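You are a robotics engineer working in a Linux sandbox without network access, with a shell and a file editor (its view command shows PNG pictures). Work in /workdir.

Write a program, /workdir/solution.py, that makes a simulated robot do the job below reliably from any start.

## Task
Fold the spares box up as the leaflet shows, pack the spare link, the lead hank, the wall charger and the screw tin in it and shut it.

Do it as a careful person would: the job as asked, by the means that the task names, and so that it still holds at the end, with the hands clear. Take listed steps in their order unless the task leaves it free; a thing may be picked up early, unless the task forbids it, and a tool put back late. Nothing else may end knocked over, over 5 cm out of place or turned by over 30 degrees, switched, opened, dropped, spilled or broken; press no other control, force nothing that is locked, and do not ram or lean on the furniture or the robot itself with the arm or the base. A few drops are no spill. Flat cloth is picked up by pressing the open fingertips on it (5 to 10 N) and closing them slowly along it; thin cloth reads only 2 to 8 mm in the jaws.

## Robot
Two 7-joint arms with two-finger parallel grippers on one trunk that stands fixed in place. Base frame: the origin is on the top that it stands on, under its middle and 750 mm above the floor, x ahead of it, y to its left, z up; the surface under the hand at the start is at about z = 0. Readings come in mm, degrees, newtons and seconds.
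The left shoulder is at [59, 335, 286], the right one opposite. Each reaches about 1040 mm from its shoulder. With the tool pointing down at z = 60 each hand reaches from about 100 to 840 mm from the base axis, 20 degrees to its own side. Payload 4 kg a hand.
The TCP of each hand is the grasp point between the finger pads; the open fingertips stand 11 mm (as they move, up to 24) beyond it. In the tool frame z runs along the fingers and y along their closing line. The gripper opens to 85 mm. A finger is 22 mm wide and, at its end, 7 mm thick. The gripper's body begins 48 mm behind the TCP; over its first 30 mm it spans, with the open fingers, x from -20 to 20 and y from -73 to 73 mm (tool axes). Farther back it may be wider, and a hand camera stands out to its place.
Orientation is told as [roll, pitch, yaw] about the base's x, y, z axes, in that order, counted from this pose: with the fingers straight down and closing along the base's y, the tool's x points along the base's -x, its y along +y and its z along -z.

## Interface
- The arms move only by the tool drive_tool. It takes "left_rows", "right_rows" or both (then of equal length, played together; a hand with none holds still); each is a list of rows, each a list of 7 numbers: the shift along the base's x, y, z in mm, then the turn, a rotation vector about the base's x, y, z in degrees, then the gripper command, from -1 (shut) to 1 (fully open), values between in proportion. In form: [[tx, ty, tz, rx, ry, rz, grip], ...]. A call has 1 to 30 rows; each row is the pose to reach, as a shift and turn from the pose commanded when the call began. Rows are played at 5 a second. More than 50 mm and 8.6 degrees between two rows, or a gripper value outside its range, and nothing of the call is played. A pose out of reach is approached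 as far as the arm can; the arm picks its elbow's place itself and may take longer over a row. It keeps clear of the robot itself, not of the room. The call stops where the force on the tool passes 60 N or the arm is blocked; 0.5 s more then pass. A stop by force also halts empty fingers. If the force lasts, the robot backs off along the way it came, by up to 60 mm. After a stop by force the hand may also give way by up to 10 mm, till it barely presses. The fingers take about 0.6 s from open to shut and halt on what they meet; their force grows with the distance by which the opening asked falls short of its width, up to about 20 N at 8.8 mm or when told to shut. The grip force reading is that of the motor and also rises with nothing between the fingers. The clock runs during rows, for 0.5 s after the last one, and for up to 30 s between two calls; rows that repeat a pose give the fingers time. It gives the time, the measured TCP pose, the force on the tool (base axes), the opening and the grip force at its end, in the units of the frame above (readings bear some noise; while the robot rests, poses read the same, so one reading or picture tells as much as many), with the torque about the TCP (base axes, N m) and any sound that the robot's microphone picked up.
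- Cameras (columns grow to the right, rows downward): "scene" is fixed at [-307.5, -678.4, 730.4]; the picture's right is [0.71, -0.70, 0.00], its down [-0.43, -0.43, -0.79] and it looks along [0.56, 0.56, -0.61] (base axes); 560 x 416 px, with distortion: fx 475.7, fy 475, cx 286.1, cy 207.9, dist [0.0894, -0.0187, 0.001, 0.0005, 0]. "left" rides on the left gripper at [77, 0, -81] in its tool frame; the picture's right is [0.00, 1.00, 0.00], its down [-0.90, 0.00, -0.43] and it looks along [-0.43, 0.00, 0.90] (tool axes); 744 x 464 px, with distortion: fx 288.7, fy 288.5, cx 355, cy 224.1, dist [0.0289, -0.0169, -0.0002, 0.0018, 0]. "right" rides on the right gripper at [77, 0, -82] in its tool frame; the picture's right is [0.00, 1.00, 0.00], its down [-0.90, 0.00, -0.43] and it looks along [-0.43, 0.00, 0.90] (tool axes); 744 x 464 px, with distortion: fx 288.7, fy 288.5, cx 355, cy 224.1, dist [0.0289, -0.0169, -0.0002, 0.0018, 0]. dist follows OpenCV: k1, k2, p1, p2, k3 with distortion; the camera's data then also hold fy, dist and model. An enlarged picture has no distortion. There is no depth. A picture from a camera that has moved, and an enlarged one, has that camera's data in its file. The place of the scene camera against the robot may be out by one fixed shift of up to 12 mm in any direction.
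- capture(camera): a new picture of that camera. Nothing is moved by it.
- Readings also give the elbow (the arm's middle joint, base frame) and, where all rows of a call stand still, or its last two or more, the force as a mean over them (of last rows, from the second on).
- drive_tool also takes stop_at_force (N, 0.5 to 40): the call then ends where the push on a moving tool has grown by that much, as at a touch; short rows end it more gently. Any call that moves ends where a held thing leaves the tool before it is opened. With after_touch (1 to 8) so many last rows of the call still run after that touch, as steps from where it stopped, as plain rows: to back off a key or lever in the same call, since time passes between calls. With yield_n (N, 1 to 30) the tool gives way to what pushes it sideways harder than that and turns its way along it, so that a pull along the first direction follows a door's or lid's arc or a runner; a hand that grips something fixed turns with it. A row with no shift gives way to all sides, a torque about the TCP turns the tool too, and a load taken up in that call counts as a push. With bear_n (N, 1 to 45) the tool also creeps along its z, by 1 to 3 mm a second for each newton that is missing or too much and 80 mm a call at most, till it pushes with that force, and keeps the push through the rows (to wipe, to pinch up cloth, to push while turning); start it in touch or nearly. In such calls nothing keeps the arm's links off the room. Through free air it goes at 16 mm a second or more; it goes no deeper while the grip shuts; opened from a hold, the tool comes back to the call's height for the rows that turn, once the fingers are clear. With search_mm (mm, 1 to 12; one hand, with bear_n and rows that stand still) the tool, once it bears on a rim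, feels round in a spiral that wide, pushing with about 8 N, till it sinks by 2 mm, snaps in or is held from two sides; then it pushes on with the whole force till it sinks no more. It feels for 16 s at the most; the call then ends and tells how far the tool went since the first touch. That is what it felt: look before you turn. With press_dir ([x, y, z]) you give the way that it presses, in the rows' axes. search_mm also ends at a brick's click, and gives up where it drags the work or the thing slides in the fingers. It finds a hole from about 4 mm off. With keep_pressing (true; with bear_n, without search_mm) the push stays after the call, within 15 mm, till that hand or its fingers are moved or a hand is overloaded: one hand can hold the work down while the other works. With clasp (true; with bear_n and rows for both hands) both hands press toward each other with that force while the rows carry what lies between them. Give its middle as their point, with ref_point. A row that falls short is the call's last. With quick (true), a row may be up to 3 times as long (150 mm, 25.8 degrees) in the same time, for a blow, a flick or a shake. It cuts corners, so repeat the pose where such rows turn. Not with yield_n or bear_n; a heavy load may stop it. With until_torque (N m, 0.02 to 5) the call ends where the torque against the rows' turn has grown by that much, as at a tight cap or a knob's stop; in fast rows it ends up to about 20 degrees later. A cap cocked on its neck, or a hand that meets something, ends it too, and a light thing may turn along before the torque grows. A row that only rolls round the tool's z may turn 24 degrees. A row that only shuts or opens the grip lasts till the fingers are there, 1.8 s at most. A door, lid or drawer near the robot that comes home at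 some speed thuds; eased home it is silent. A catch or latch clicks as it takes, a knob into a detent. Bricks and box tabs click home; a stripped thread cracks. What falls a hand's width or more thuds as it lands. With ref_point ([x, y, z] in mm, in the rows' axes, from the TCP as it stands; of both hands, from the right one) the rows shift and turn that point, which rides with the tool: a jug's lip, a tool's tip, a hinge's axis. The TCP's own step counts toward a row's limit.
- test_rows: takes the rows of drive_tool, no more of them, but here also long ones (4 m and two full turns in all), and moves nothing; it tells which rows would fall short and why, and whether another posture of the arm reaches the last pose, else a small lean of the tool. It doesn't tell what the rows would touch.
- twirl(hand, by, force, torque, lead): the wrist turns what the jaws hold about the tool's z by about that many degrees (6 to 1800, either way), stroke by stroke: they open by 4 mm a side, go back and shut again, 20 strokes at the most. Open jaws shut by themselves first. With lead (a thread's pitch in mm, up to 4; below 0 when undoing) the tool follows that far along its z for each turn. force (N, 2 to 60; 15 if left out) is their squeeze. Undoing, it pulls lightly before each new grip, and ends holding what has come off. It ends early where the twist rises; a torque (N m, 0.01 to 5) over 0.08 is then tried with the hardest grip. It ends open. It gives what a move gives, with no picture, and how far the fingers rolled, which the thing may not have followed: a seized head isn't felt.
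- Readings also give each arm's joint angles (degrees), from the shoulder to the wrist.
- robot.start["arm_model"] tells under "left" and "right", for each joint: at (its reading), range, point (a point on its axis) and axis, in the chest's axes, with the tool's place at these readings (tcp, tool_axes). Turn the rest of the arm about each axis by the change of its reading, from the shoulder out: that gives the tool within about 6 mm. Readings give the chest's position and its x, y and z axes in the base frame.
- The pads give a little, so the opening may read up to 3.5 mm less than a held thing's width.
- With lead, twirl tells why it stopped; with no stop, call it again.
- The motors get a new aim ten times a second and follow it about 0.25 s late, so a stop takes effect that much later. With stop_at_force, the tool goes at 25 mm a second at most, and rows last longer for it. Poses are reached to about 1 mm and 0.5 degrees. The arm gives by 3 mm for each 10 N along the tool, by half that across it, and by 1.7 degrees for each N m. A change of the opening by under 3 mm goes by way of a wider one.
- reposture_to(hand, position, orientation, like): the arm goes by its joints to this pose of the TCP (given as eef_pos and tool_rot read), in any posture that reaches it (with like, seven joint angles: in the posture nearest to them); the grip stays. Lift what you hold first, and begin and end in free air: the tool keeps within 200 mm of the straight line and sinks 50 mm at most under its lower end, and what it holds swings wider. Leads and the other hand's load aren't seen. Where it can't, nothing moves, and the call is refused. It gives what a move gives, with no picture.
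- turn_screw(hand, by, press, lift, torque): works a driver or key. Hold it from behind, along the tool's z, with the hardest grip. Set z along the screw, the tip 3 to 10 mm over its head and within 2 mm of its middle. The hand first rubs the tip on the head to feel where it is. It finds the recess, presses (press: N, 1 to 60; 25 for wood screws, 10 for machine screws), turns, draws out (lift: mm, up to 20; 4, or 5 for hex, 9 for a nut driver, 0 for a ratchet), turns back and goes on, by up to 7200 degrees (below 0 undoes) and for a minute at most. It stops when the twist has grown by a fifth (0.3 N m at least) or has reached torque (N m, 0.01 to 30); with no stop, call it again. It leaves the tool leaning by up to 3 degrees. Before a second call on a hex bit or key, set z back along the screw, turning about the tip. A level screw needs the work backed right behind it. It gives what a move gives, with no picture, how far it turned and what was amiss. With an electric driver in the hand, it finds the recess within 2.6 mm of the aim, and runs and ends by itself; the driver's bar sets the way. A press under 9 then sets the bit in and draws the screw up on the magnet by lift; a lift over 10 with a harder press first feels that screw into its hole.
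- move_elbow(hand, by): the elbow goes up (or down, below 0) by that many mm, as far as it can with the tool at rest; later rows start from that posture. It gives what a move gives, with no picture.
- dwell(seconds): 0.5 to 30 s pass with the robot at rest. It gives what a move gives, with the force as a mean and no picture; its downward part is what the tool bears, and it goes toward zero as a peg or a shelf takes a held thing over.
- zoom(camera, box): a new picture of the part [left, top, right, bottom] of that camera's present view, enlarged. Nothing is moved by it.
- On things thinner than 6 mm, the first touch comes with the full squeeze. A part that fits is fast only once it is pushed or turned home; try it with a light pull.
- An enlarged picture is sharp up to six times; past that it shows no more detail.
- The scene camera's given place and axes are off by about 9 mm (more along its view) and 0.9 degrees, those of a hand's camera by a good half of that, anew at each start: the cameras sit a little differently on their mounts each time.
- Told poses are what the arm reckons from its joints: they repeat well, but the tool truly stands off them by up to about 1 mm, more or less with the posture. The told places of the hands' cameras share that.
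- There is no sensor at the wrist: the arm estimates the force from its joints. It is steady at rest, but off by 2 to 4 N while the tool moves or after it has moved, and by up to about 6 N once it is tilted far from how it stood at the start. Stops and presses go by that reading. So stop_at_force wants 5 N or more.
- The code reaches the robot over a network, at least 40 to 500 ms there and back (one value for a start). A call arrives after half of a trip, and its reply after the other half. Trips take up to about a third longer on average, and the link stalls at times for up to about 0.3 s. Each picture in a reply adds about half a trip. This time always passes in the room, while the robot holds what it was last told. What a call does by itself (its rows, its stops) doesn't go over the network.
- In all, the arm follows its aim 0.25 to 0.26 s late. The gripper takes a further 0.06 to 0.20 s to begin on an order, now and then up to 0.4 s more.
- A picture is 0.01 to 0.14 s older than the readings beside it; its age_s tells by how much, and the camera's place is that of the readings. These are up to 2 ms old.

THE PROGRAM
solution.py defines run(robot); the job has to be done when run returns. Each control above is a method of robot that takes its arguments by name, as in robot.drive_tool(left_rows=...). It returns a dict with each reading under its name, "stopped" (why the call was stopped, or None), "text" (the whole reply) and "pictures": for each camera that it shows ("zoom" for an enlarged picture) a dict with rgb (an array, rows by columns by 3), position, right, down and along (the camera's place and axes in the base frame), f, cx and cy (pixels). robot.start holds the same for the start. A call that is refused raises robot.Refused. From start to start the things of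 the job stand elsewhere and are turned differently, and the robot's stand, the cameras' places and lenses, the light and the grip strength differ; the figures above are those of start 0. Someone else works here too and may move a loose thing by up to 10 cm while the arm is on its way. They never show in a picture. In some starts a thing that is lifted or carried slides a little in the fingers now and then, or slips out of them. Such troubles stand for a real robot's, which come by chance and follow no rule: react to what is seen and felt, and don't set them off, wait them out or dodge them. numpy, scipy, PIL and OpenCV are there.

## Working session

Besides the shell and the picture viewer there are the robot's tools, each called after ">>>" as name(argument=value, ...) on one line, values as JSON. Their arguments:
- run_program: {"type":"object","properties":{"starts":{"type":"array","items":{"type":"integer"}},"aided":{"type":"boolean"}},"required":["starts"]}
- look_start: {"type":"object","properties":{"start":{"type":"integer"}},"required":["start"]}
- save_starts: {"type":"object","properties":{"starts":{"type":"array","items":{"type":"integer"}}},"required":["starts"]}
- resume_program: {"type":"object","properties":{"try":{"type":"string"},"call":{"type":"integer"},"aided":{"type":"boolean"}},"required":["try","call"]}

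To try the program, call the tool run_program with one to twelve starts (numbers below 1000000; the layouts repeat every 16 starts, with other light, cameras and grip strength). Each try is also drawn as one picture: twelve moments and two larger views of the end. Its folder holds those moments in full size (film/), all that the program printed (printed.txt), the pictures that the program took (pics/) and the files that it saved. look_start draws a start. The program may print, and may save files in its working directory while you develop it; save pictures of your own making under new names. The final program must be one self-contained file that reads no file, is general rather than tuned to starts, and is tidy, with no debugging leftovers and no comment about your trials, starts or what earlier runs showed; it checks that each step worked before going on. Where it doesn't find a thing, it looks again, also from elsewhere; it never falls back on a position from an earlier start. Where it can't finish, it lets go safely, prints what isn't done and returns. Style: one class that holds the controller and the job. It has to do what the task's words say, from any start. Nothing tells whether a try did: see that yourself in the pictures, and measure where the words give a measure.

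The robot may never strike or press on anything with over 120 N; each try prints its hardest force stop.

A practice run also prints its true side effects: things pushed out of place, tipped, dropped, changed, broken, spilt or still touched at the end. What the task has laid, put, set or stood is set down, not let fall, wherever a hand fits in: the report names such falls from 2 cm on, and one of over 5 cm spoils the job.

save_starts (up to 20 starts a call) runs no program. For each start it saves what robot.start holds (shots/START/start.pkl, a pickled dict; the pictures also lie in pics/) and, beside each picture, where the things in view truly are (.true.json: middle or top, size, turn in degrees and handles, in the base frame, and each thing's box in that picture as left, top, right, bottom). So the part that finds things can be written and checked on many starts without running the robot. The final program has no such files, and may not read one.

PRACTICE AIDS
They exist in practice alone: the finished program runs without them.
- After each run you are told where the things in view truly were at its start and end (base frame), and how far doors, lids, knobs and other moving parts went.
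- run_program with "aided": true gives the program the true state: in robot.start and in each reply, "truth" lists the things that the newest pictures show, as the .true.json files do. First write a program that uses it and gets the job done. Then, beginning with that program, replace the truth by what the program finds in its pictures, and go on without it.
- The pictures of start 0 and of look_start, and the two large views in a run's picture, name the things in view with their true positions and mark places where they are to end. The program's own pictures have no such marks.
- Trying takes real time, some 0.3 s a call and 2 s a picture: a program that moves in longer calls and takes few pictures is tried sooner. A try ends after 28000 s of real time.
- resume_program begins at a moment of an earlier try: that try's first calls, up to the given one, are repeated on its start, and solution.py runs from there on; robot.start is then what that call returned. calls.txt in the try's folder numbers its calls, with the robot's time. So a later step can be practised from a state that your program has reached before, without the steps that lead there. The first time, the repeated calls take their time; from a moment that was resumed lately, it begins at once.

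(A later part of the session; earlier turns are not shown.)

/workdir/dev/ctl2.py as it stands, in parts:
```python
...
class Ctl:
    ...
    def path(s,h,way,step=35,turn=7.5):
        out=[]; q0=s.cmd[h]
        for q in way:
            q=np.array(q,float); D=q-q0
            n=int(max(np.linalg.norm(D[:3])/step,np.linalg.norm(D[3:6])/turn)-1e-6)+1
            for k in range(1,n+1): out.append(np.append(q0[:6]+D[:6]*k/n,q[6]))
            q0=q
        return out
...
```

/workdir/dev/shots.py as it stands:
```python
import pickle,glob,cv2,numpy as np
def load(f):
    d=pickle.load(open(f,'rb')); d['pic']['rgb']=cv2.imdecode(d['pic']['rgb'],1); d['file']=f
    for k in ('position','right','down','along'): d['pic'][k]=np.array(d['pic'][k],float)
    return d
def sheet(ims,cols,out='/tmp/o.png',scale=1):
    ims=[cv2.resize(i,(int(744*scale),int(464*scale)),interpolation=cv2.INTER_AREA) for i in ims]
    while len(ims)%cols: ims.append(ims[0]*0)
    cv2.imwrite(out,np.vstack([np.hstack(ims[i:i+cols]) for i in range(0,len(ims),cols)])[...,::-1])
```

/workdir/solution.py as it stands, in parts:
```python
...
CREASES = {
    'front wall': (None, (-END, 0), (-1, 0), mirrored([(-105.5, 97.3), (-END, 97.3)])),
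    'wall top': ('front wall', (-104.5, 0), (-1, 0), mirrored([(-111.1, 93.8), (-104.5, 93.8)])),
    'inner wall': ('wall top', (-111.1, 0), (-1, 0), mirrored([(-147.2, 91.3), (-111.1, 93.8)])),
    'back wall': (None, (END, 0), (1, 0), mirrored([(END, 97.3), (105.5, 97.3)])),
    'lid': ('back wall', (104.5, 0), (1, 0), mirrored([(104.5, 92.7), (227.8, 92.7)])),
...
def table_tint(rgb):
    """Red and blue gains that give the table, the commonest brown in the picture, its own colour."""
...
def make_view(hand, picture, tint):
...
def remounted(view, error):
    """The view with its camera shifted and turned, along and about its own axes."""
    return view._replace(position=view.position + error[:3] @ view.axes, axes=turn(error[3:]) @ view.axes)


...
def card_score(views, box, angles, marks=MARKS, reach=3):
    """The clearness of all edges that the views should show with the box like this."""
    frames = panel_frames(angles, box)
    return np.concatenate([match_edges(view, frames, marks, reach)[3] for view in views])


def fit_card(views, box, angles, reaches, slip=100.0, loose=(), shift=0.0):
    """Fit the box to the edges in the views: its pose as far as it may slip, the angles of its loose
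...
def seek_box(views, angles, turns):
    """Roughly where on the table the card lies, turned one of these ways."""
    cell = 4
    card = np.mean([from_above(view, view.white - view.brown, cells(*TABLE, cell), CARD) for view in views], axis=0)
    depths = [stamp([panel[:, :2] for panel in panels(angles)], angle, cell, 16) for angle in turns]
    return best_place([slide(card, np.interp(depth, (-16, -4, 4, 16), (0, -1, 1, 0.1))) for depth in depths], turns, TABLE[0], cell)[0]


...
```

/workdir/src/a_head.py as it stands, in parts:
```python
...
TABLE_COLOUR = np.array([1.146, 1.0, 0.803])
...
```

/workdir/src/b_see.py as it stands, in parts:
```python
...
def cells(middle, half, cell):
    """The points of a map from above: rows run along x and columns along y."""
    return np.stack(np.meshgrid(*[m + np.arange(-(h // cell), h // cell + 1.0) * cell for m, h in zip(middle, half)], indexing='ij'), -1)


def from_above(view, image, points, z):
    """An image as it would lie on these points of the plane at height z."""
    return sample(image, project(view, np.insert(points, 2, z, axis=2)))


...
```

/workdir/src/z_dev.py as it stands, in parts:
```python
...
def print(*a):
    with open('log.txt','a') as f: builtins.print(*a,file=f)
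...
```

View /workdir/dev/m72.png

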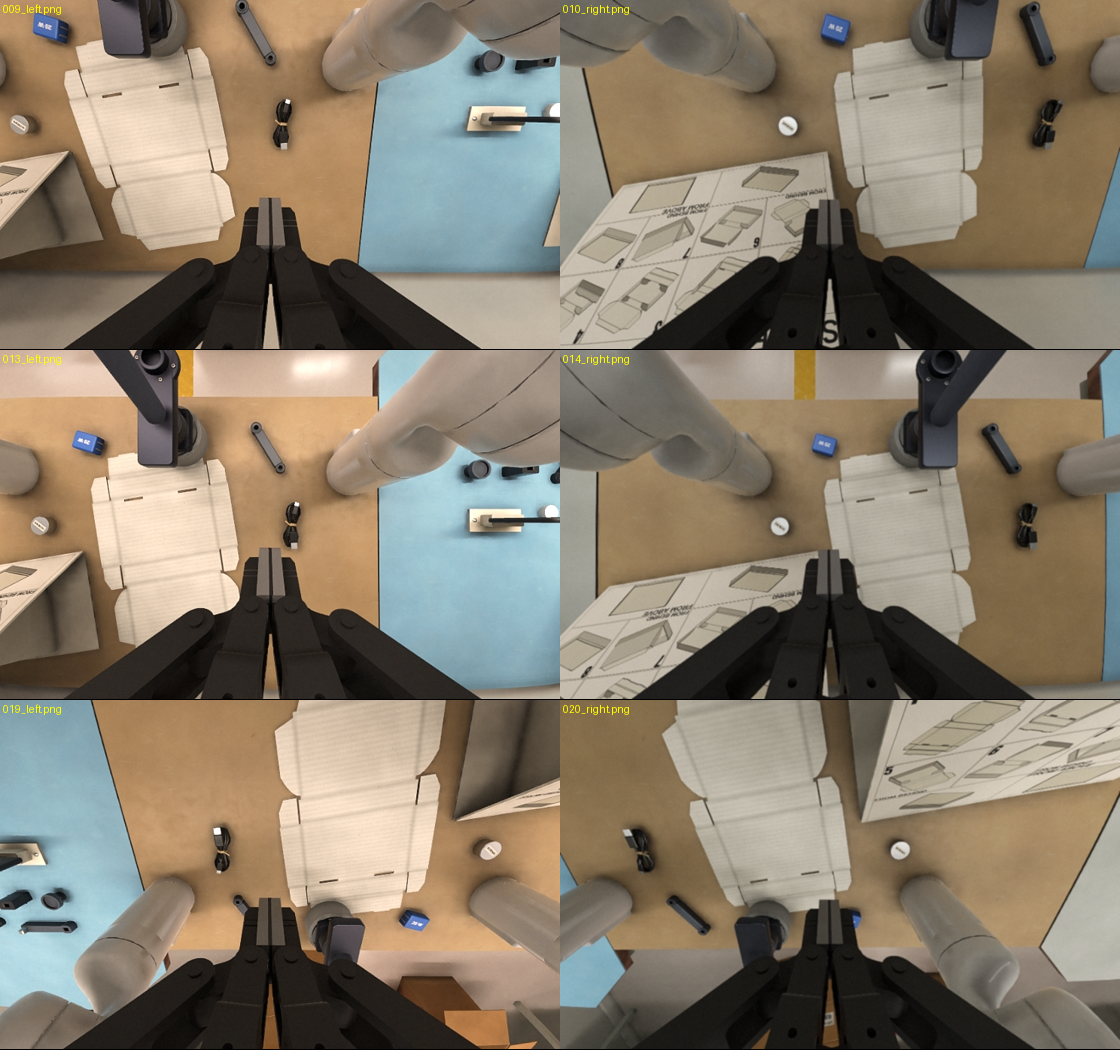

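View /workdir/runs/082_start71/film.png

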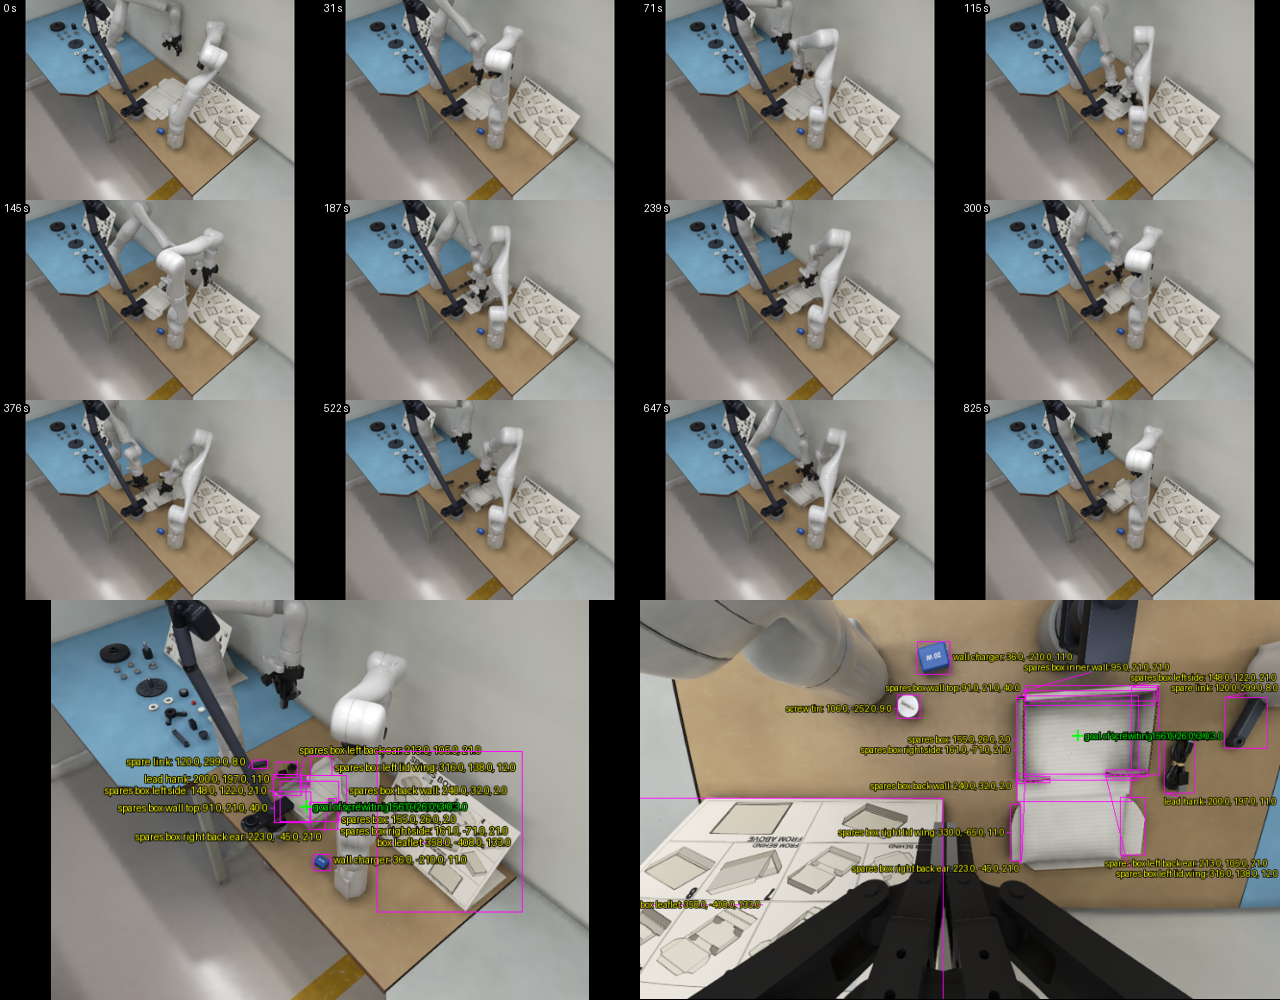

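```bash
cd /workdir; cat runs/082_start72/pics/009_left.json | head -c 900; echo; sed -n 1,40p dev/evalbox.py; cat > dev/e16.py <<'E'
import sys,json,glob,numpy as np,cv2
sys.path.insert(0,'/workdir')
from PIL import Image
from solution import *
def load(f):
    d=json.load(open(f[:-4]+'.json')); d['rgb']=np.array(Image.open(f).convert('RGB')); return d
d='/workdir/runs/082_start72/pics/'
fs=[d+n+'.png' for n in ('009_left','010_right','013_left','014_right','019_left','020_right')]
tints={};views=[]
for f in fs:
    h=f.split('_')[-1][:-4]; p=load(f)
    print(h,table_tint(p['rgb']))
    tints.setdefault(h,table_tint(p['rgb']))
    views.append(make_view(h,p,tints[h]))
ang=dict.fromkeys(CREASES,0.0)
for n in (2,4,6):
    r=seek_box(views[:n],ang,range(-180,180,4))
    box,_,e=fit_card(views[:n],r,ang,(16,12,8,5,3),shift=5)
    print(n,r,box,[round(card_score([remounted(v,e[v.hand])],box,ang).mean(),2) for v in views[:n]])
im=np.vstack([np.hstack([np.dstack([v.brown,v.white,v.white]) for v in views[k:k+2]]) for k in (0,2)])
Image.fromarray(np.uint8(im*255)).resize((1116,696)).save('/workdir/dev/m.png')
E
python3 dev/e16.py
```

```text
{"position": [151.8, 190.2, 426.4], "right": [0.0015, 1.0, -0.0023], "down": [0.9728, -0.0008, 0.2317], "along": [0.2317, -0.0026, -0.9728], "f": 288.7, "cx": 355.0, "cy": 224.1, "fy": 288.5, "dist": [0.0289, -0.0169, -0.0002, 0.0018, 0], "model": "radial", "age_s": 0.091}
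exec(open('/workdir/dev/vis.py').read())
cv2.setNumThreads(1)
SH=dict(zip(CREASES,'h1 h2 h3 BW lid flap SL eLF eLB WL SR eRF eRB WR'.split()))
def hope(u,a):
    if u.endswith('side'): return {u:82,u.replace('side','front ear'):-37,u.replace('side','back ear'):-37} if a[u]<55 else {u:84}
    if u.endswith('ear'): return {u:86}
    if u=='front wall': return {k:90 for k in CREASES if k.split()[-1] in('side','ear') or k in('front wall','wall top','inner wall')}
    if u=='back wall': return {u:22 if a[u]<12 else 38,'lid':2}
    if u=='lid': return {'back wall':90,'lid':90 if a['lid']+a['back wall']>140 else 72,'left lid wing':86,'right lid wing':86}
    if u=='inner wall': return {'front wall':0,'wall top':3,u:80}
    return {u:{'lid flap':90}.get(u,46)}
def one(r):
    rng=np.random.default_rng(0); out=[]; S=shots(r); _,V,tint=first_views(r); rec=[]
    e={h:fit_fixed([V[k]],S[0]['box'],flat,(16,12,8,5,3,3),shift=5)[2][h] for h,k in zip(HANDS,(2,4))}
    e2={h:fit_fixed(V[k:k+2],S[0]['box'],flat,(16,12,8,5,3,3),shift=5)[2][h] for h,k in zip(HANDS,(2,4))}
    box,angles=S[0]['box'],flat; E=[]; T=[]; Q=[]; loose=set()
    for i,d in enumerate(S):
        if d['kind']=='check':
            v=remounted(make_view(d['hand'],d['pic'],tint[d['hand']]),e2[d['hand']])
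            for k,b in enumerate((box,box+[*spin((25,0),rng.random()*360),0],box+[*spin((70,0),rng.random()*360),0])):
                b2=fit_card([v],b,angles,(32,24,16,10,6))[0]; c=card_score([v],b2,angles,reach=6)
                rec.append(('check',k,r[14:],i,len(c),c.mean(),np.abs((b2-b)*[1,1,2]).max(),card_score([v],b,angles,reach=12).mean()))
        if d['kind']!='box' or d['hand']!='right': continue
        W=[remounted(make_view(x['hand'],x['pic'],tint[x['hand']]),e[x['hand']]) for x in S[i-1:i+1]]
        if not d['unsure'] and np.abs(wrap(d['box']-box)).max()>5: box=d['box']+rng.normal(size=3)*[3,3,1.5]
        H={}
        for u in d['unsure']: H.update(hope(u,angles))
        loose|=set(H)
        t=time.process_time(); box,angles,q=read_box(W,box,angles,H,loose); T.append(time.process_time()-t); Q.append(q)
        for u in d['unsure']: rec.append((u,r[14:],i,*[a[u]+(u=='inner wall')*a['wall top']+(u=='lid')*a['back wall'] for a in(angles,d['angles'])]))
        if 'front wall' in d['unsure'] and angles['front wall']>85: loose=set(); angles={**angles,**{k:d['angles'][k]*0+(89.5 if 'LOCK' in sys.argv else angles[k]) for k in H}}
        db=wrap(box-d['box']); da={SH[k]:'%.0f/%.0f'%(angles[k],d['angles'][k]) for k in CREASES if abs(angles[k]-d['angles'][k])>(6 if k in('back wall','lid','left side','right side','front wall') else 15)}
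        bad=np.abs(db*[1,1,2]).max()>1.7
        if not bad: E.append(db)
        if bad or da or q<.5:
            out.append(f'   {i} q{q:.2f} {db if bad else ""} {da} {d["unsure"] or ""}'.replace("'",""))
            cv2.imwrite(f'/tmp/bad/{r[14:]}_{i}.png',np.hstack([overlay(w,box,angles) for w in W])[...,::-1])
        if np.abs(db).max()>5 or any(abs(angles[k]-d['angles'][k])>25 for k in CREASES): box,angles=d['box'],dict(d['angles'])
    E=np.array(E); return '\n'.join([f'{r[14:]} n{len(T)} mean {E.mean(0).round(2)} sd {E.std(0).round(2)} q {np.min(Q):.2f}/{np.median(Q):.2f} t {np.mean(T):.1f}/{np.max(T):.1f}']+out),rec
if __name__=='__main__':
left [1.02358996 1.         0.91563671]
right [0.9392803  1.         1.16876201]
left [1.02949045 1.         0.89248876]
right [0.93913822 1.         1.16983001]
left [1.0312277  1.         0.91561115]
right [0.94485681 1.         1.15349922]
2 [166 -32   8] [165.77752603 -36.08149901   9.50323084] [np.float64(-0.93), np.float64(0.87)]
4 [ 402 -492  104] [ 403.27183456 -491.58186676  103.11028545] [np.float64(-0.95), np.float64(0.04), np.float64(-0.98), np.float64(0.06)]
6 [ 402 -496  104] [ 401.18013065 -492.70901077  103.23741063] [np.float64(-0.95), np.float64(0.03), np.float64(-0.97), np.float64(0.06), np.float64(-0.82), np.float64(0.12)]
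```

View /workdir/dev/m.png

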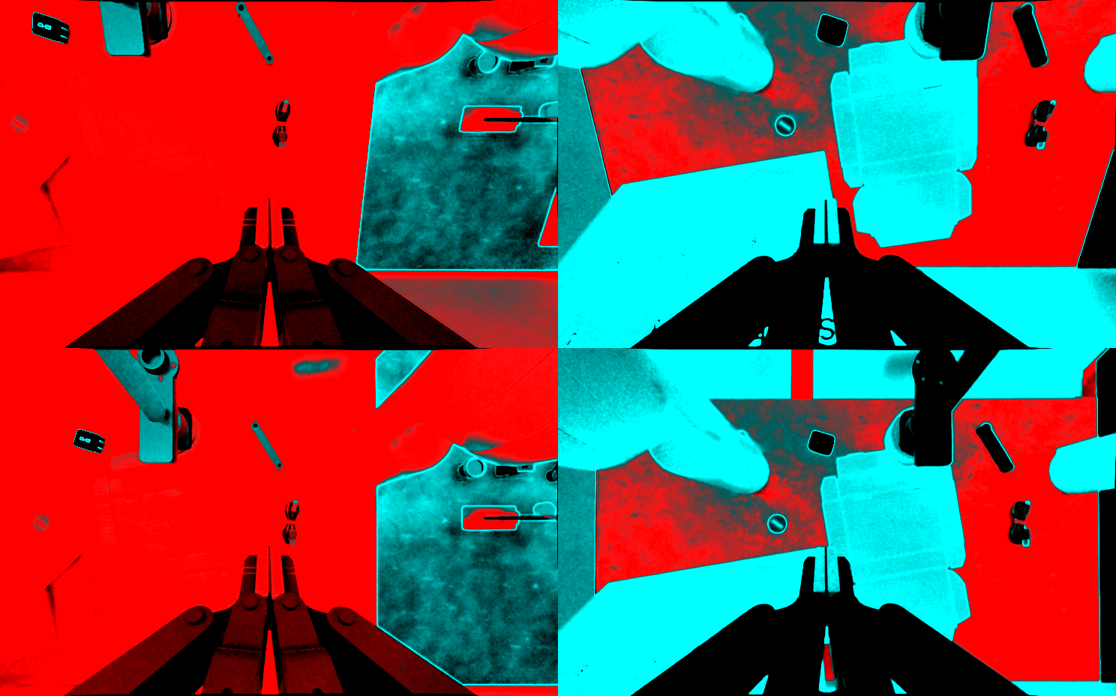

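```bash
cd /workdir; cat dev/vis.py | head -70; ls shots | tr '\n' ' '; ls shots/0 shots/0/pics; ls runs | grep -E "^0(6[5-9]|7|8)" | tr '\n' ' '; nproc
```

```text
import sys,os,time; sys.path.insert(0,'/workdir/dev')
from shots import *
for _f in ('a_head','b_model','b_see'): exec(compile(open(f'/workdir/src/{_f}.py').read(),_f,'exec'))
np.set_printoptions(suppress=True,precision=1,linewidth=220)
RUNS=[os.path.dirname(f) for f in sorted(glob.glob('/workdir/runs/*/shot_005.pkl')) if load(f)['kind']=='cal']
def shots(r): return [load(f) for f in sorted(glob.glob(r+'/shot_*.pkl'))]
def overlay(view,box,angles,reach=3,k=1):
    im=cv2.resize(np.clip(view.rgb,0,255).astype(np.uint8),None,fx=k,fy=k,interpolation=cv2.INTER_CUBIC); fr=panel_frames(angles,box); m,o,f,c=match_edges(view,fr,MARKS,reach)
    for p,cc in zip(project(view,mark_points(fr,m)),c): cv2.circle(im,tuple(np.int32((p*k+(k-1)/2)*16)),20,(0,255,0) if cc>.25 else (255,0,0) if cc<-.1 else (255,255,0),-1,cv2.LINE_AA,4)
    return im
def fit_fixed(*a,**k): return fit_card(*a,slip=0,**k)
def first_views(r,n=6):
    S=[load(r+'/shot_%03d.pkl'%k) for k in range(n)]
    tint={d['hand']:table_tint(d['pic']['rgb']) for d in S[:2]}
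    return S,[make_view(d['hand'],d['pic'],tint[d['hand']]) for d in S],tint
UNIQ=list({r.split('_')[-1]:r for r in sorted(RUNS,key=lambda r:len(glob.glob(r+'/shot_*')))}.values())
flat=dict.fromkeys(CREASES,0.)
0 1 10 11 12 13 14 15 2 3 4 5 6 7 8 9 shots/0:
pics
start.pkl

shots/0/pics:
000_left.json
000_left.png
000_left.true.json
000_right.json
000_right.png
000_right.true.json
000_scene.json
000_scene.png
000_scene.true.json
065_start0 065_start1 065_start10 065_start3 065_start4 065_start6 066_start0 066_start1 066_start10 066_start14 066_start3 066_start4 066_start6 067_start0 067_start1 067_start10 067_start14 067_start3 067_start4 067_start6 068_start6 069_start6 070_start6 071_start6 072_start6 073_start6 074_start17 074_start18 074_start21 074_start24 074_start28 074_start29 074_start30 074_start31 075_start33 075_start34 075_start35 075_start37 075_start39 075_start42 075_start46 075_start47 076_start32 076_start33 076_start34 076_start35 076_start36 076_start41 076_start42 076_start43 077_start0 077_start2 077_start3 077_start4 078_start0 079_start0 079_start1 079_start17 080_start49 080_start53 080_start54 080_start55 080_start56 080_start60 080_start61 080_start62 081_start64 081_start66 081_start67 081_start68 081_start73 081_start74 081_start75 081_start79 082_start65 082_start69 082_start70 082_start71 082_start72 082_start76 082_start77 082_start78 2
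```

```bash
cd /workdir; cat dev/evalthing.py; cat dev/shots.py; sed -n 40,60p dev/evalbox.py; cat src/z_dev.py | head -100 | cut -c1-220
```

```text
exec(open('/workdir/dev/vis.py').read())
cv2.setNumThreads(1)
AREA=((180,0),(330,450))
def one(r):
    out=[]; S=shots(r); _,V,tint=first_views(r)
    e={h:fit_fixed(V[k:k+2],S[0]['box'],flat,(16,12,8,5,3,3),shift=5)[2][h] for h,k in zip(HANDS,(2,4))}
    mk=lambda x:remounted(make_view(x['hand'],x['pic'],tint[x['hand']]),e[x['hand']])
    for i,d in enumerate(S):
        if d['kind'] in('home','things') and d['hand']=='right':
            W=[mk(x) for x in S[i-1:i+1]]; names=[n for n in THINGS if n in d['now']|S[i-1]['now']]; area=lambda n:AREA
            if 'few' in sys.argv and 2<i<len(S)-1 and S[i+1]['kind']!='check' and i%4: continue
        elif d['kind'].startswith('thing '): W=[mk(d)]; names=[d['kind'][6:]]; area=lambda n:(d['aim'][d['hand']][:2],(110,110))
        else: continue
        for n in names:
            if n not in d['things'] or ('hank' in sys.argv and n!='lead hank'): continue
            t=time.process_time(); p,s=seek_thing(W,n,*area(n)); t=time.process_time()-t; T=d['things'][n]
            dp=[*spin(p[:2]-T[:2],-T[2]),wrap(p[2]-T[2],180)*(n!='screw tin')]
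            b=thing_balls(n,T); b[:,3]+=14
            p2,s2=seek_thing(W,n,*area(n),np.vstack([b]+[thing_balls(o,q) for o,q in d['things'].items() if o!=n]))
            out.append((r[14:],i,n,len(W),bool(outside(T,d['box'],(133,193))<0),s,dp,s2,p2,t))
    return out
if __name__=='__main__':
    import multiprocessing as mp
    np.set_printoptions(precision=2)
    R=[r for r in (UNIQ if 'uniq' in sys.argv else RUNS) if 'uniq' in sys.argv or any(a in r for a in sys.argv[1:])]
    with mp.Pool(2) as p: O=sum(p.map(one,R,1),[])
    pickle.dump(O,open('/tmp/things.pkl','wb'))
    for n in THINGS:
        for k,inb in((2,False),(2,True),(1,False)):
            A=[o for o in O if o[2:5]==(n,k,inb)]
            if not A: continue
            G=[o for o in A if np.hypot(*o[6][:2])<9]; D=np.array([o[6] for o in G])
            print(n,k,inb,len(G),'/',len(A),'s',np.percentile([o[5] for o in G],[0,10,50]),'false',np.percentile([o[7] for o in A],[50,90,100]),'err',D.mean(0),D.std(0),np.abs(D).max(0),'t %.2f'%np.mean([o[9] for o in A]))
            for o in A:
                if np.hypot(*o[6][:2])>=9 or o[5]<o[7]+.1: print('     ',o[0],o[1],'%.2f'%o[5],np.array(o[6]),'%.2f'%o[7],o[8])
import pickle,glob,cv2,numpy as np
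def load(f):
    d=pickle.load(open(f,'rb')); d['pic']['rgb']=cv2.imdecode(d['pic']['rgb'],1); d['file']=f
    for k in ('position','right','down','along'): d['pic'][k]=np.array(d['pic'][k],float)
    return d
def sheet(ims,cols,out='/tmp/o.png',scale=1):
    ims=[cv2.resize(i,(int(744*scale),int(464*scale)),interpolation=cv2.INTER_AREA) for i in ims]
    while len(ims)%cols: ims.append(ims[0]*0)
    cv2.imwrite(out,np.vstack([np.hstack(ims[i:i+cols]) for i in range(0,len(ims),cols)])[...,::-1])
if __name__=='__main__':
    import multiprocessing as mp
    os.system('rm -rf /tmp/bad; mkdir -p /tmp/bad'); np.set_printoptions(precision=2)
    R=[r for r in RUNS if any(a in r for a in sys.argv[1:])]; REC=[]
    with mp.Pool(2) as p:
        for o,rec in p.imap(one,R): print(o,flush=True); REC+=rec
    pickle.dump(REC,open('/tmp/box.pkl','wb'))
    for u in sorted({x[0].replace('left ','').replace('right ','') for x in REC}-{'check'}):
        print(u,' '.join('%.0f/%.0f'%x[3:] for x in sorted((x for x in REC if x[0].replace('left ','').replace('right ','')==u),key=lambda x:x[4])))
    for k in range(3):
        A=np.array([x[4:] for x in REC if x[:2]==('check',k)]); print(k,len(A),np.percentile(A,[0,1,5,50,95,99,100],axis=0).T)


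import builtins, time
def print(*a):
    with open('log.txt','a') as f: builtins.print(*a,file=f)
np.set_printoptions(suppress=True,precision=1,linewidth=200)
SHORT={'left side':'SL','right side':'SR','left front ear':'eLF','right front ear':'eRF','left back ear':'eLB','right back ear':'eRB','front wall':'h1','wall top':'h2','inner wall':'h3','back wall':'BW','lid':'lid','lid 
class Dev(BoxJob):
    verbose=True; spy=False
    def __init__(s,robot):
        s.calls=0; super().__init__(Counter(robot,s)); s.truth={}; s.last={}; s.note(s.state); s.infold=False
    def resume(s,yaws,openings=(0,0)):
        for h,y,w in zip(HANDS,yaws,openings): s.aim[h][3]=y; s.aim[h]=s.measured(h); s.aim[h][6]=w
    def note(s,r):
        s.now=set()
        for t in r.get('truth') or []: n=t['name'].replace('spares box ',''); s.truth[n]=t; s.now.add(n)
        if 'lid' in s.now and 'back wall' not in s.now and s.box is not None and 'pivot' in s.truth['lid']:
            p=s.truth['lid']['pivot']; B=s.true_box(); b=np.degrees(np.arctan2(p[2]-1.5,from_base(p,s.box if B is None else B)[0]-END))
            if p[2]>3: s.truth['back wall']=dict(s.truth.get('back wall',{}),now=round(b,1)); s.now.add('BWx')
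    def true_box(s):
        L={'spares box':(0,0),'back wall':(66.6,0),'front wall':(-66.6,0),'left side':(0,96.45),'right side':(0,-96.45)}
        for n,q,par in (('lid',(104.5,0),['back wall']),('lid flap',(227.5,0),['back wall','lid'])):
            if all(k in s.truth and abs(s.truth[k]['now'])<2 for k in par): L[n]=q
        ks=[k for k in L if k in s.now]
        if len(ks)<2: return None
        A=np.array([L[k] for k in ks],float); P=np.array([s.truth[k].get('pivot',s.truth[k]['centre'])[:2] for k in ks])
        a=np.degrees(np.angle((((P-P.mean(0))@[1,1j])*np.conj((A-A.mean(0))@[1,1j])).sum()))
        return np.array([*(P.mean(0)-spin(A.mean(0),a)),a])
    def go(s,hand,poses,step=35.,**o):
        n=len(s.heard)
        try: return super().go(hand,poses,step,**o)
        finally:
            r=s.state; s.note(r); now=s.now
            if s.spy and r[hand+'_eef_pos'][2]<200 and abs(r[hand+'_eef_pos'][2]-140)>2: s.note(s.robot.capture(camera='scene')); s.now|=now
            a={SHORT[k]:s.truth[k]['now'] for k in s.truth if k in SHORT}
            ch=' '.join('%s=%.0f'%(k,v) for k,v in sorted(a.items()) if abs(v-s.last.get(k,0))>1.9 and not s.last.__setitem__(k,v))
            b=s.true_box()
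            if b is not None and not np.allclose(s.last.get('box',0),b,atol=1.5): s.last['box']=b; ch+=' box'+str(b)
            m=s.measured(hand); B=s.box if s.box is not None else np.zeros(3)
            g=lambda v:'('+','.join('%.0f'%x for x in v)+')'
            F=np.array(r[hand+'_wrist_force']); e=m[:3]-s.aim[hand][:3]
            if s.verbose and (m[2]<240 or ch or r['stopped']): print('%4.0f %s p%s e%s F%s w%.0f g%.0f'%(r['time'],hand[0],g([*from_base(m,B),m[2]]),g([*spin(e[:2],-B[2]),e[2]]),g([*spin(F[:2],-B[2]),F[2]]),r[hand+'_grip
    def drive(s,paths,**o):
        if len(paths)==1: return super().drive(paths,**o)
        try: return super().drive(paths,**o)
        finally:
            r=s.state; s.note(r)
            if s.spy: s.snap((20,0,50),70); s.note(s.robot.capture(camera='scene'))
            a={SHORT[k]:s.truth[k]['now'] for k in s.truth if k in SHORT}
            ch=' '.join('%s=%.0f'%(k,v) for k,v in sorted(a.items()) if abs(v-s.last.get(k,0))>.9 and not s.last.__setitem__(k,v))
            g=lambda v:'('+','.join('%.0f'%x for x in v)+')'; B=s.box
            print('%4.0f'%r['time'],*['%s p%s F%s'%(h[0],g([*from_base(s.measured(h),B),s.measured(h)[2]]),g(r[h+'_wrist_force'])) for h in HANDS],(r['stopped'] or '')[:70],[l for l in r['text'].splitlines() if l.startsw
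    def swing(s,hand,pose):
        t=s.state['time']; a=s.aim[hand]
        try: ok=super().swing(hand,pose)
        except Trouble: print(s.state['text']); raise
        s.note(s.state)
        print('%4.0f %s swing'%(s.state['time'],hand[0]),ok,a[:4],'->',pose[:6],'dt %.1f'%(s.state['time']-t),'e',(s.measured(hand)-pose)[:6],'dq',(s.state[hand+'_joint angles']-posture(hand,pose)).round())
        return ok
    def back_off(s):
        print(s.state['text']); super().back_off()
    def set_up(s,work,wanted):
        t=time.process_time(); c=super().set_up(work,wanted)
        print('  cast',c[0],'start',c[1][0][0],'hold',c[2],'press',c[3],'box',s.box,'cpu %.1f'%(time.process_time()-t)); return c
    def move_box(s,goal,*a):
        print('  move box',s.box,'->',goal,*a); return super().move_box(goal,*a)
    def snap(s,p=(0,0,20),r=160):
        cam=s.robot.capture(camera='scene')['pictures']['scene']; d=to_base(p,s.box)-cam['position']
        u,v=[cam['f']*(d@cam[k])/(d@cam['along'])+cam[c] for k,c in (('right','cx'),('down','cy'))]
        s.robot.zoom(camera='scene',box=[int(max(u-r*.7,0)),int(max(v-r*.6,0)),int(u+r*.7),int(v+r*.4)])
    def until(s,what,*a):
        print('==',what,'call',s.calls); s.spy=False; return super().until(what,*a)
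    def plan_carry(s,name,goals):
        t=time.process_time(); p=super().plan_carry(name,goals)
        print('  carry',name,s.things[name],p and (p[0],p[1][0],p[1][-1]),'cpu %.1f'%(time.process_time()-t)); return p
    def logsee(s,views,fit=None):
        b=s.true_box(); a={SHORT[k]:(s.angles[k],s.truth[k]['now']) for k in CREASES if k in s.truth}
        print('  seen',s.box,'err',None if b is None else wrap(s.box-b),'q %.2f'%card_score(views,s.box,s.angles).mean(),' '.join('%s=%.0f/%.0f'%(k,*v) for k,v in a.items() if max(map(abs,v))>2))
    def view(s,hand):
        r=s.robot.capture(camera=hand); s.note(r); return s.to_view(hand,r['pictures'][hand])
    def see_box(s,views):
        super().see_box(views); s.logsee(views)
    def see_things(s,views):
        super().see_things(views)
        e={n:np.array([*(p[:2]-s.truth[n]['centre'][:2]),wrap(p[2]-s.truth[n]['yaw'],180)*(n!='screw tin')]) for n,p in s.things.items() if n in s.truth and n not in s.packed}
        bad={n:v for n,v in e.items() if np.abs(v).max()>3.5}; miss=[n for n in THINGS if n not in s.things]
        if bad or miss: print('  THINGS',bad,'missing',miss)
    def survey(s):
        super().survey(); b=s.true_box()
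        print('survey',s.box,'err',None if b is None else wrap(s.box-b),'edge',s.edge_x,s.wall_x,'leaflet',s.leaflet,s.truth.get('box leaflet',{}).get('centre'),s.mounts,s.home_errors,'call',s.calls)
class Counter:
    def __init__(s,robot,owner): s.r=robot; s.o=owner; s.start=robot.start; s.Refused=robot.Refused
    def __getattr__(s,n):
        f=getattr(s.r,n)
        def g(*a,**k):
            s.o.calls+=1
            try: return f(*a,**k)
            except s.Refused as e: print('REFUSED',n,e); raise
        return g
```

```bash
cd /workdir; cat > dev/e17.py <<'E'
exec(open('/workdir/dev/vis.py').read())
import json
from PIL import Image
np.set_printoptions(precision=2)
def loadp(f):
    d=json.load(open(f[:-4]+'.json')); d['rgb']=np.array(Image.open(f).convert('RGB')); return d
def homes():
    out={}
    for r in sorted(glob.glob('/workdir/runs/0[6-9]*_start*')):
        fs=[f for f in sorted(glob.glob(r+'/pics/0[0-3]*.png')) if f.endswith(('left.png','right.png')) and '/000_' not in f][:4]
        if len(fs)<4: continue
        ps=[json.load(open(f[:-4]+'.json'))['position'] for f in fs]
        if np.abs(np.abs(ps[0])-[152,190,426]).max()<12 and np.abs(np.abs(ps[2])[1]-170)<8: out[int(r.split('start')[-1])]=fs
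    return out
if __name__=='__main__':
  R=[]
  for s,fs in sorted(homes().items()):
    for f in fs[:2]:
        p=loadp(f); v=make_view('left',p,np.ones(3))
        px=from_above(v,cv2.blur(v.rgb,(3,3)),cells((190,0),(150,260),3),0).reshape(-1,3)+1
        px=px[px[:,0]>.5*np.median(px[:,0])]
        r=px[:,2]/px[:,0]; keep=r<1.3; px,r=px[keep],r[keep]
        th=cv2.threshold(np.uint8(r*190),0,255,cv2.THRESH_OTSU)[0]/190
        t,c=np.median(px[r<th],0),np.median(px[r>th],0); old=table_tint(p['rgb']); new=t[1]/t*TABLE_COLOUR
        lo,hi=np.percentile(r[r<th],[5,95])/(t[2]/t[0])*.7
        R.append((s,f[-8]=='l',t[2]/t[0],c[2]/c[0],c[2]/c[0]/(t[2]/t[0])*.7,new[2]/new[0]/(old[2]/old[0]),lo,hi,t[1],c[1],(r<th).mean()))
  R=np.array(R); print(len(R)); print(np.percentile(R,[0,5,25,50,75,95,100],axis=0))
  print(R[np.argsort(-np.abs(np.log(R[:,5])))[:8]]); print(R[np.argsort(R[:,4])[:5]])
E
python3 dev/e17.py
```

```text
78
[[  0.     0.     0.53   0.8    0.93   0.91   0.63   0.73  83.74 144.69   0.37]
 [ 14.6    0.     0.59   0.88   0.97   0.95   0.64   0.75  96.77 169.36   0.38]
 [ 39.5    0.     0.63   0.94   1.     0.97   0.66   0.75 111.26 180.8    0.42]
 [ 56.     0.5    0.66   0.96   1.01   0.98   0.67   0.76 123.6  192.34   0.44]
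 [ 69.75   1.     0.7    1.01   1.04   0.99   0.67   0.79 136.21 209.43   0.46]
 [ 77.15   1.     0.75   1.05   1.08   1.04   0.68   0.8  151.86 223.93   0.53]
 [ 79.     1.     0.84   1.13   1.11   1.42   0.68   0.81 160.2  237.95   0.57]]
[[ 72.     1.     0.55   0.8    1.02   1.42   0.65   0.74 128.73 206.14   0.42]
 [ 49.     0.     0.75   1.02   0.95   0.91   0.63   0.73 124.47 192.26   0.38]
 [ 17.     0.     0.7    0.99   0.99   0.92   0.64   0.75 131.72 207.36   0.39]
 [ 65.     0.     0.73   1.05   1.01   0.94   0.65   0.76 134.21 210.93   0.39]
 [ 42.     1.     0.64   0.94   1.02   1.06   0.66   0.77 160.2  235.41   0.56]
 [ 66.     0.     0.8    1.12   0.98   0.95   0.65   0.75 152.22 215.72   0.5 ]
 [ 33.     0.     0.66   0.95   1.01   0.95   0.65   0.77 129.71 197.53   0.39]
 [ 35.     1.     0.68   0.98   1.02   1.05   0.67   0.78 133.18 196.65   0.5 ]]
[[ 78.     0.     0.84   1.11   0.93   0.95   0.64   0.75 147.53 214.47   0.47]
 [ 49.     0.     0.75   1.02   0.95   0.91   0.63   0.73 124.47 192.26   0.38]
 [ 62.     0.     0.76   1.04   0.95   0.97   0.64   0.76 145.87 205.45   0.47]
 [ 35.     0.     0.71   0.98   0.97   0.99   0.66   0.76 151.8  214.44   0.51]
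 [ 73.     1.     0.73   1.01   0.97   1.01   0.67   0.76 119.22 170.95   0.44]]
```

```bash
cd /workdir; cat dev/cover.py; cat fake.py | cut -c1-200 | head -90; ls runs/082_start71/pics | tail -14 | tr '\n' ' '
```

```text
import sys,time,pickle,builtins
sys.path.insert(0,'/workdir')
import solution as S
from solution import *
print=builtins.print
class R:
    Refused=KeyError
    start=pickle.load(open('/workdir/shots/0/start.pkl','rb'))
def job(box=(160,35,0),leaflet=(352,-423,0),wall=490,edge=486):
    c=BoxJob(R()); c.box=np.array(box,float); c.leaflet=None if leaflet is None else np.array(leaflet,float); c.wall_x=wall; c.edge_x=edge
    c.angles.update(TRAY); c.angles.update({'left lid wing':46,'right lid wing':46,'lid flap':90})
    c.aim={h:c.home(h) for h in HANDS}; return c
if __name__=='__main__':
    c=job(); side=int(sys.argv[1]); names=[n for n in THINGS if any(a in n for a in sys.argv[2:])] or list(THINGS)
    for name in names:
        L,W,H=THINGS[name][0]; print(name); t=time.time()
        xs=range(-30,260,35)
        print('     ',*['%6d'%x for x in xs])
        for y in range(170,410,30):
            row=[]
            for x in xs:
                cell=''
                for a in ((0,30,60,90,120,150) if L>60 else (0,30,60) if L!=W else (0,)):
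                    pose=np.array([x,side*y,a],float); body=thing_balls(name,pose)
                    if (from_stand(body)-body[:,3]).min()<2 or body[:,0].min()<-50 or gaps(body,c.box_balls(0))<0 or outside(body,c.leaflet,LEAFLET).min()<20: cell+=' '; continue
                    c.things={name:pose}
                    p=c.plan_carry(name,c.places_in_box(name)); k='b'
                    if p is None: p=c.plan_carry(name,c.free_spots(name,[c.box])); k='t'
                    cell+='X' if p is None else (k if SIGN[p[0]]==side else k.upper())
                row.append('%6s'%cell)
            print('%5d'%(side*y),*row,flush=True)
        print('%.0fs'%(time.time()-t))
import sys,json,glob,pickle,time,builtins,traceback
sys.path.insert(0,'/workdir')
import solution as S
from solution import *
print=builtins.print
S.print=builtins.print
from dev.arm import fk,track,LIM
POSE=json.load(open('/workdir/dev/true_pose.json'))
def layout(n):
    T={}
    for f in glob.glob(f'/workdir/shots/{n}/pics/*.true.json'):
        d=json.load(open(f)); d=d if isinstance(d,list) else d.get('things',d)
        for t in d: T[t['name']]=t
    th={k:np.array([*T[k]['centre'][:2],T[k]['yaw']],float) for k in THINGS if k in T}
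    guess={0:('screw tin',(130,-215,0)),4:('screw tin',(150,-230,0)),7:('screw tin',(150,-220,0)),11:('screw tin',(200,-215,0)),14:('spare link',(200,-220,170))}
    if n in guess: th[guess[n][0]]=np.array(guess[n][1],float)
    if n==4: th['wall charger']=np.array([40,-200,-80.])
    t=T.get('box leaflet'); lf=np.array([*t['centre'][:2],t['yaw']+90.]) if t else np.array([-200,400,0.])
    return np.array(POSE[str(n)]),th,lf
def elbow(hand,pose):
    s=np.array([59,335*SIGN[hand],286.]); w=wrists(pose); d=np.linalg.norm(w-s); e=(w-s)/d
    a=(421**2-315**2+d*d)/(2*d); h=np.sqrt(max(421**2-a*a,0)); up=np.array([0,0.3*SIGN[hand],1.]); up-=up@e*e
    return s+a*e+h*up/np.linalg.norm(up)
def links(hand,q):
    pt=fk(hand,q)[3]; return np.vstack([np.linspace(pt[1],pt[3],10),np.linspace(pt[3],pt[5],9)[1:]])
class R:
    Refused=KeyError
    def reposture_to(s,hand,position,orientation,like):
        c=s.c; q=track(hand,like,[c.target]*2)[-1][0]; q0=np.array(c.state[hand+'_joint angles']); c.nset+=1; c.calls+=1
        path=np.array([fk(hand,q0+(q-q0)*t)[0] for t in np.linspace(0,1,12)]); a,b=path[0],path[-1]
        t=np.clip((path-a)@(b-a)/max((b-a)@(b-a),1),0,1); dev=np.linalg.norm(path-a-t[:,None]*(b-a),axis=1).max(); sink=min(a[2],b[2])-path[:,2].min()
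        o=links(OTHER[hand],c.state[OTHER[hand]+'_joint angles']); arms=min(np.linalg.norm(links(hand,q0+(q-q0)*t)[:,None]-o,axis=2).min() for t in np.linspace(0,1,8))
        for k,v in (('dev',-dev),('sink',-sink),('arms',arms),('lim',np.minimum(q-LIM[:,0],LIM[:,1]-q)[[0,1,2,4,5,6]].min())):
            if v<c.worst.get(k,(1e9,))[0]: c.worst[k]=(round(v),c.stepname,hand,c.aim[hand].round(),c.target.round(),q0.round(),q.round())
        c.state[hand+'_joint angles']=q; c.state[hand+'_elbow']=links(hand,q)[9]; c.state['stopped']=None; return c.state
    def dwell(s,seconds): return s.c.state
    def __init__(s,n): s.start=pickle.load(open(f'/workdir/shots/{n}/start.pkl','rb'))
EFFECT={'side':82,'lid wing':46,'lid flap':89,'back ear':90,'front ear':88,'inner wall':80,'back wall':19}
class Fake(BoxJob):
    def __init__(s,n,verbose=True):
        super().__init__(R(n)); s.state=dict(s.state); s.box,s.things,s.leaflet=layout(n); s.rows_n=0; s.calls=0; s.v=verbose; s.ev=[]; s.width=3; s.robot.c=s; s.worst={}; s.stepname=''; s.nset=0
        if abs(wrap(s.box[2]))<90: s.wall_x=497; s.edge_x=483
        else: s.edge_x=337
    def say(s,*a):
        if s.v: print('   ',*a)
    def measured(s,hand): return s.aim[hand].copy() if hasattr(s,'_box') else super().measured(hand)
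    def go(s,hand,poses,step=35.,carrying=False,**o):
        p=in_steps(s.aim[hand],poses,step); s.rows_n+=len(p); s.calls+=(len(p)+19)//20; s.aim[hand]=p[-1]
        tr=track(hand,s.state[hand+'_joint angles'],p); q=tr[-1][0]; s.state[hand+'_joint angles']=q
        o=links(OTHER[hand],s.state[OTHER[hand]+'_joint angles'])
        for (qq,err),pose in zip(tr,p):
            L=links(hand,qq); m=np.minimum(qq-LIM[:,0],LIM[:,1]-qq); m[3]+=10
            for k,v in (('err',-err),('lim',m.min()),('post',np.hypot(L[:,0],L[:,1]).min()),('arms',np.linalg.norm(L[:,None]-o,axis=2).min()),('elbow z',L[9,2]),('j2',qq[1])):
                if v<s.worst.get(k,(1e9,))[0]: s.worst[k]=(round(v),s.stepname,hand,pose.round(),qq.round())
        s.state[hand+'_elbow']=links(hand,q)[9]; s.state[hand+'_gripper_width']=max(p[-1,6],s.width); s.heard+=' click click'
        return False
    def drive(s,paths,**o):
        for h,p in paths.items(): s.go(h,p)
        return False
    def travel(s,hand,goal):
        try: super().travel(hand,goal)
        except Trouble:
            s.say('NO WAY',hand,s.aim[hand],goal,'other',s.aim[OTHER[hand]],s.room(hand,goal)); raise
    def swing(s,hand,pose): s.target=pose; return super().swing(hand,pose)
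    def survey(s):
        s.go_home()
    jolt=None
    def see(s): s.go_home()
    def nudge(s):
        g=s.jolt
        if g is None or g.random()>.25: return
        for _ in range(200):
            b=s.box+[*spin([g.uniform(40,100),0],g.uniform(0,360)),g.uniform(-20,20)]
            fp=s.footprint(); P=to_base(fp,b); Z=np.column_stack([P,np.full((len(P),2),(10,0))])
            if s.box_room(fp,b)>2 and from_stand(np.column_stack([P,np.full(len(P),2)])).min()>2 and P[:,0].min()>-120 and all(gaps(thing_balls(n,q),Z)>2 for n,q in s.things.items() if n not in s.pack
                s.say('NUDGE',s.box,b); s.ev.append('J'+str(b.round().astype(int))); s.box=b; return
    def check_box(s,h): pass
    def view(s,hand): return None
    def carry(s,name,goals):
        S.seek_thing=lambda v,n,m,h: s.things[n].copy()
        super().carry(name,goals)
        p=s.plan; s.things[name]=np.array([*min(s.goals,key=lambda g:np.hypot(*(np.array(g[:2])-p[1][-1][:2])))[:3]])
    @property
    def box(s): return s._box
    @box.setter
    def box(s,b):
        old=getattr(s,'_box',None); s._box=b
        if old is not None and b is not None:
            for n in s.packed: s.things[n]=np.array([*to_base(from_base(s.things[n],old),b),s.things[n][2]+b[2]-old[2]])
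    def move_box(s,goal,*a):
381_zoom.json 381_zoom.png 382_zoom.json 382_zoom.png 385_right.json 385_right.png 402_left.json 402_left.png 403_right.json 403_right.png 404_zoom.json 404_zoom.png 405_zoom.json 405_zoom.png 
```

>>> save_starts(starts=[1000,1001,1002,1003,1004,1005,1006,1007,1008,1009,1010,1011,1012,1013,1014,1015,1016,1017,1018,1019])

```text
shots/1000: start.pkl, pics/000_scene.true.json, pics/000_right.true.json, pics/000_left.true.json
shots/1001: start.pkl, pics/000_scene.true.json, pics/000_right.true.json, pics/000_left.true.json
shots/1002: start.pkl, pics/000_scene.true.json, pics/000_right.true.json, pics/000_left.true.json
shots/1003: start.pkl, pics/000_scene.true.json, pics/000_right.true.json, pics/000_left.true.json
shots/1004: start.pkl, pics/000_scene.true.json, pics/000_right.true.json, pics/000_left.true.json
shots/1005: start.pkl, pics/000_scene.true.json, pics/000_right.true.json, pics/000_left.true.json
shots/1006: start.pkl, pics/000_scene.true.json, pics/000_right.true.json, pics/000_left.true.json
shots/1007: start.pkl, pics/000_scene.true.json, pics/000_right.true.json, pics/000_left.true.json
shots/1008: start.pkl, pics/000_scene.true.json, pics/000_right.true.json, pics/000_left.true.json
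shots/1009: start.pkl, pics/000_scene.true.json, pics/000_right.true.json, pics/000_left.true.json
shots/1010: start.pkl, pics/000_scene.true.json, pics/000_right.true.json, pics/000_left.true.json
shots/1011: start.pkl, pics/000_scene.true.json, pics/000_right.true.json, pics/000_left.true.json
shots/1012: start.pkl, pics/000_scene.true.json, pics/000_right.true.json, pics/000_left.true.json
shots/1013: start.pkl, pics/000_scene.true.json, pics/000_right.true.json, pics/000_left.true.json
shots/1014: start.pkl, pics/000_scene.true.json, pics/000_right.true.json, pics/000_left.true.json
shots/1015: start.pkl, pics/000_scene.true.json, pics/000_right.true.json, pics/000_left.true.json
shots/1016: start.pkl, pics/000_scene.true.json, pics/000_right.true.json, pics/000_left.true.json
shots/1017: start.pkl, pics/000_scene.true.json, pics/000_right.true.json, pics/000_left.true.json
shots/1018: start.pkl, pics/000_scene.true.json, pics/000_right.true.json, pics/000_left.true.json
shots/1019: start.pkl, pics/000_scene.true.json, pics/000_right.true.json, pics/000_left.true.json
```

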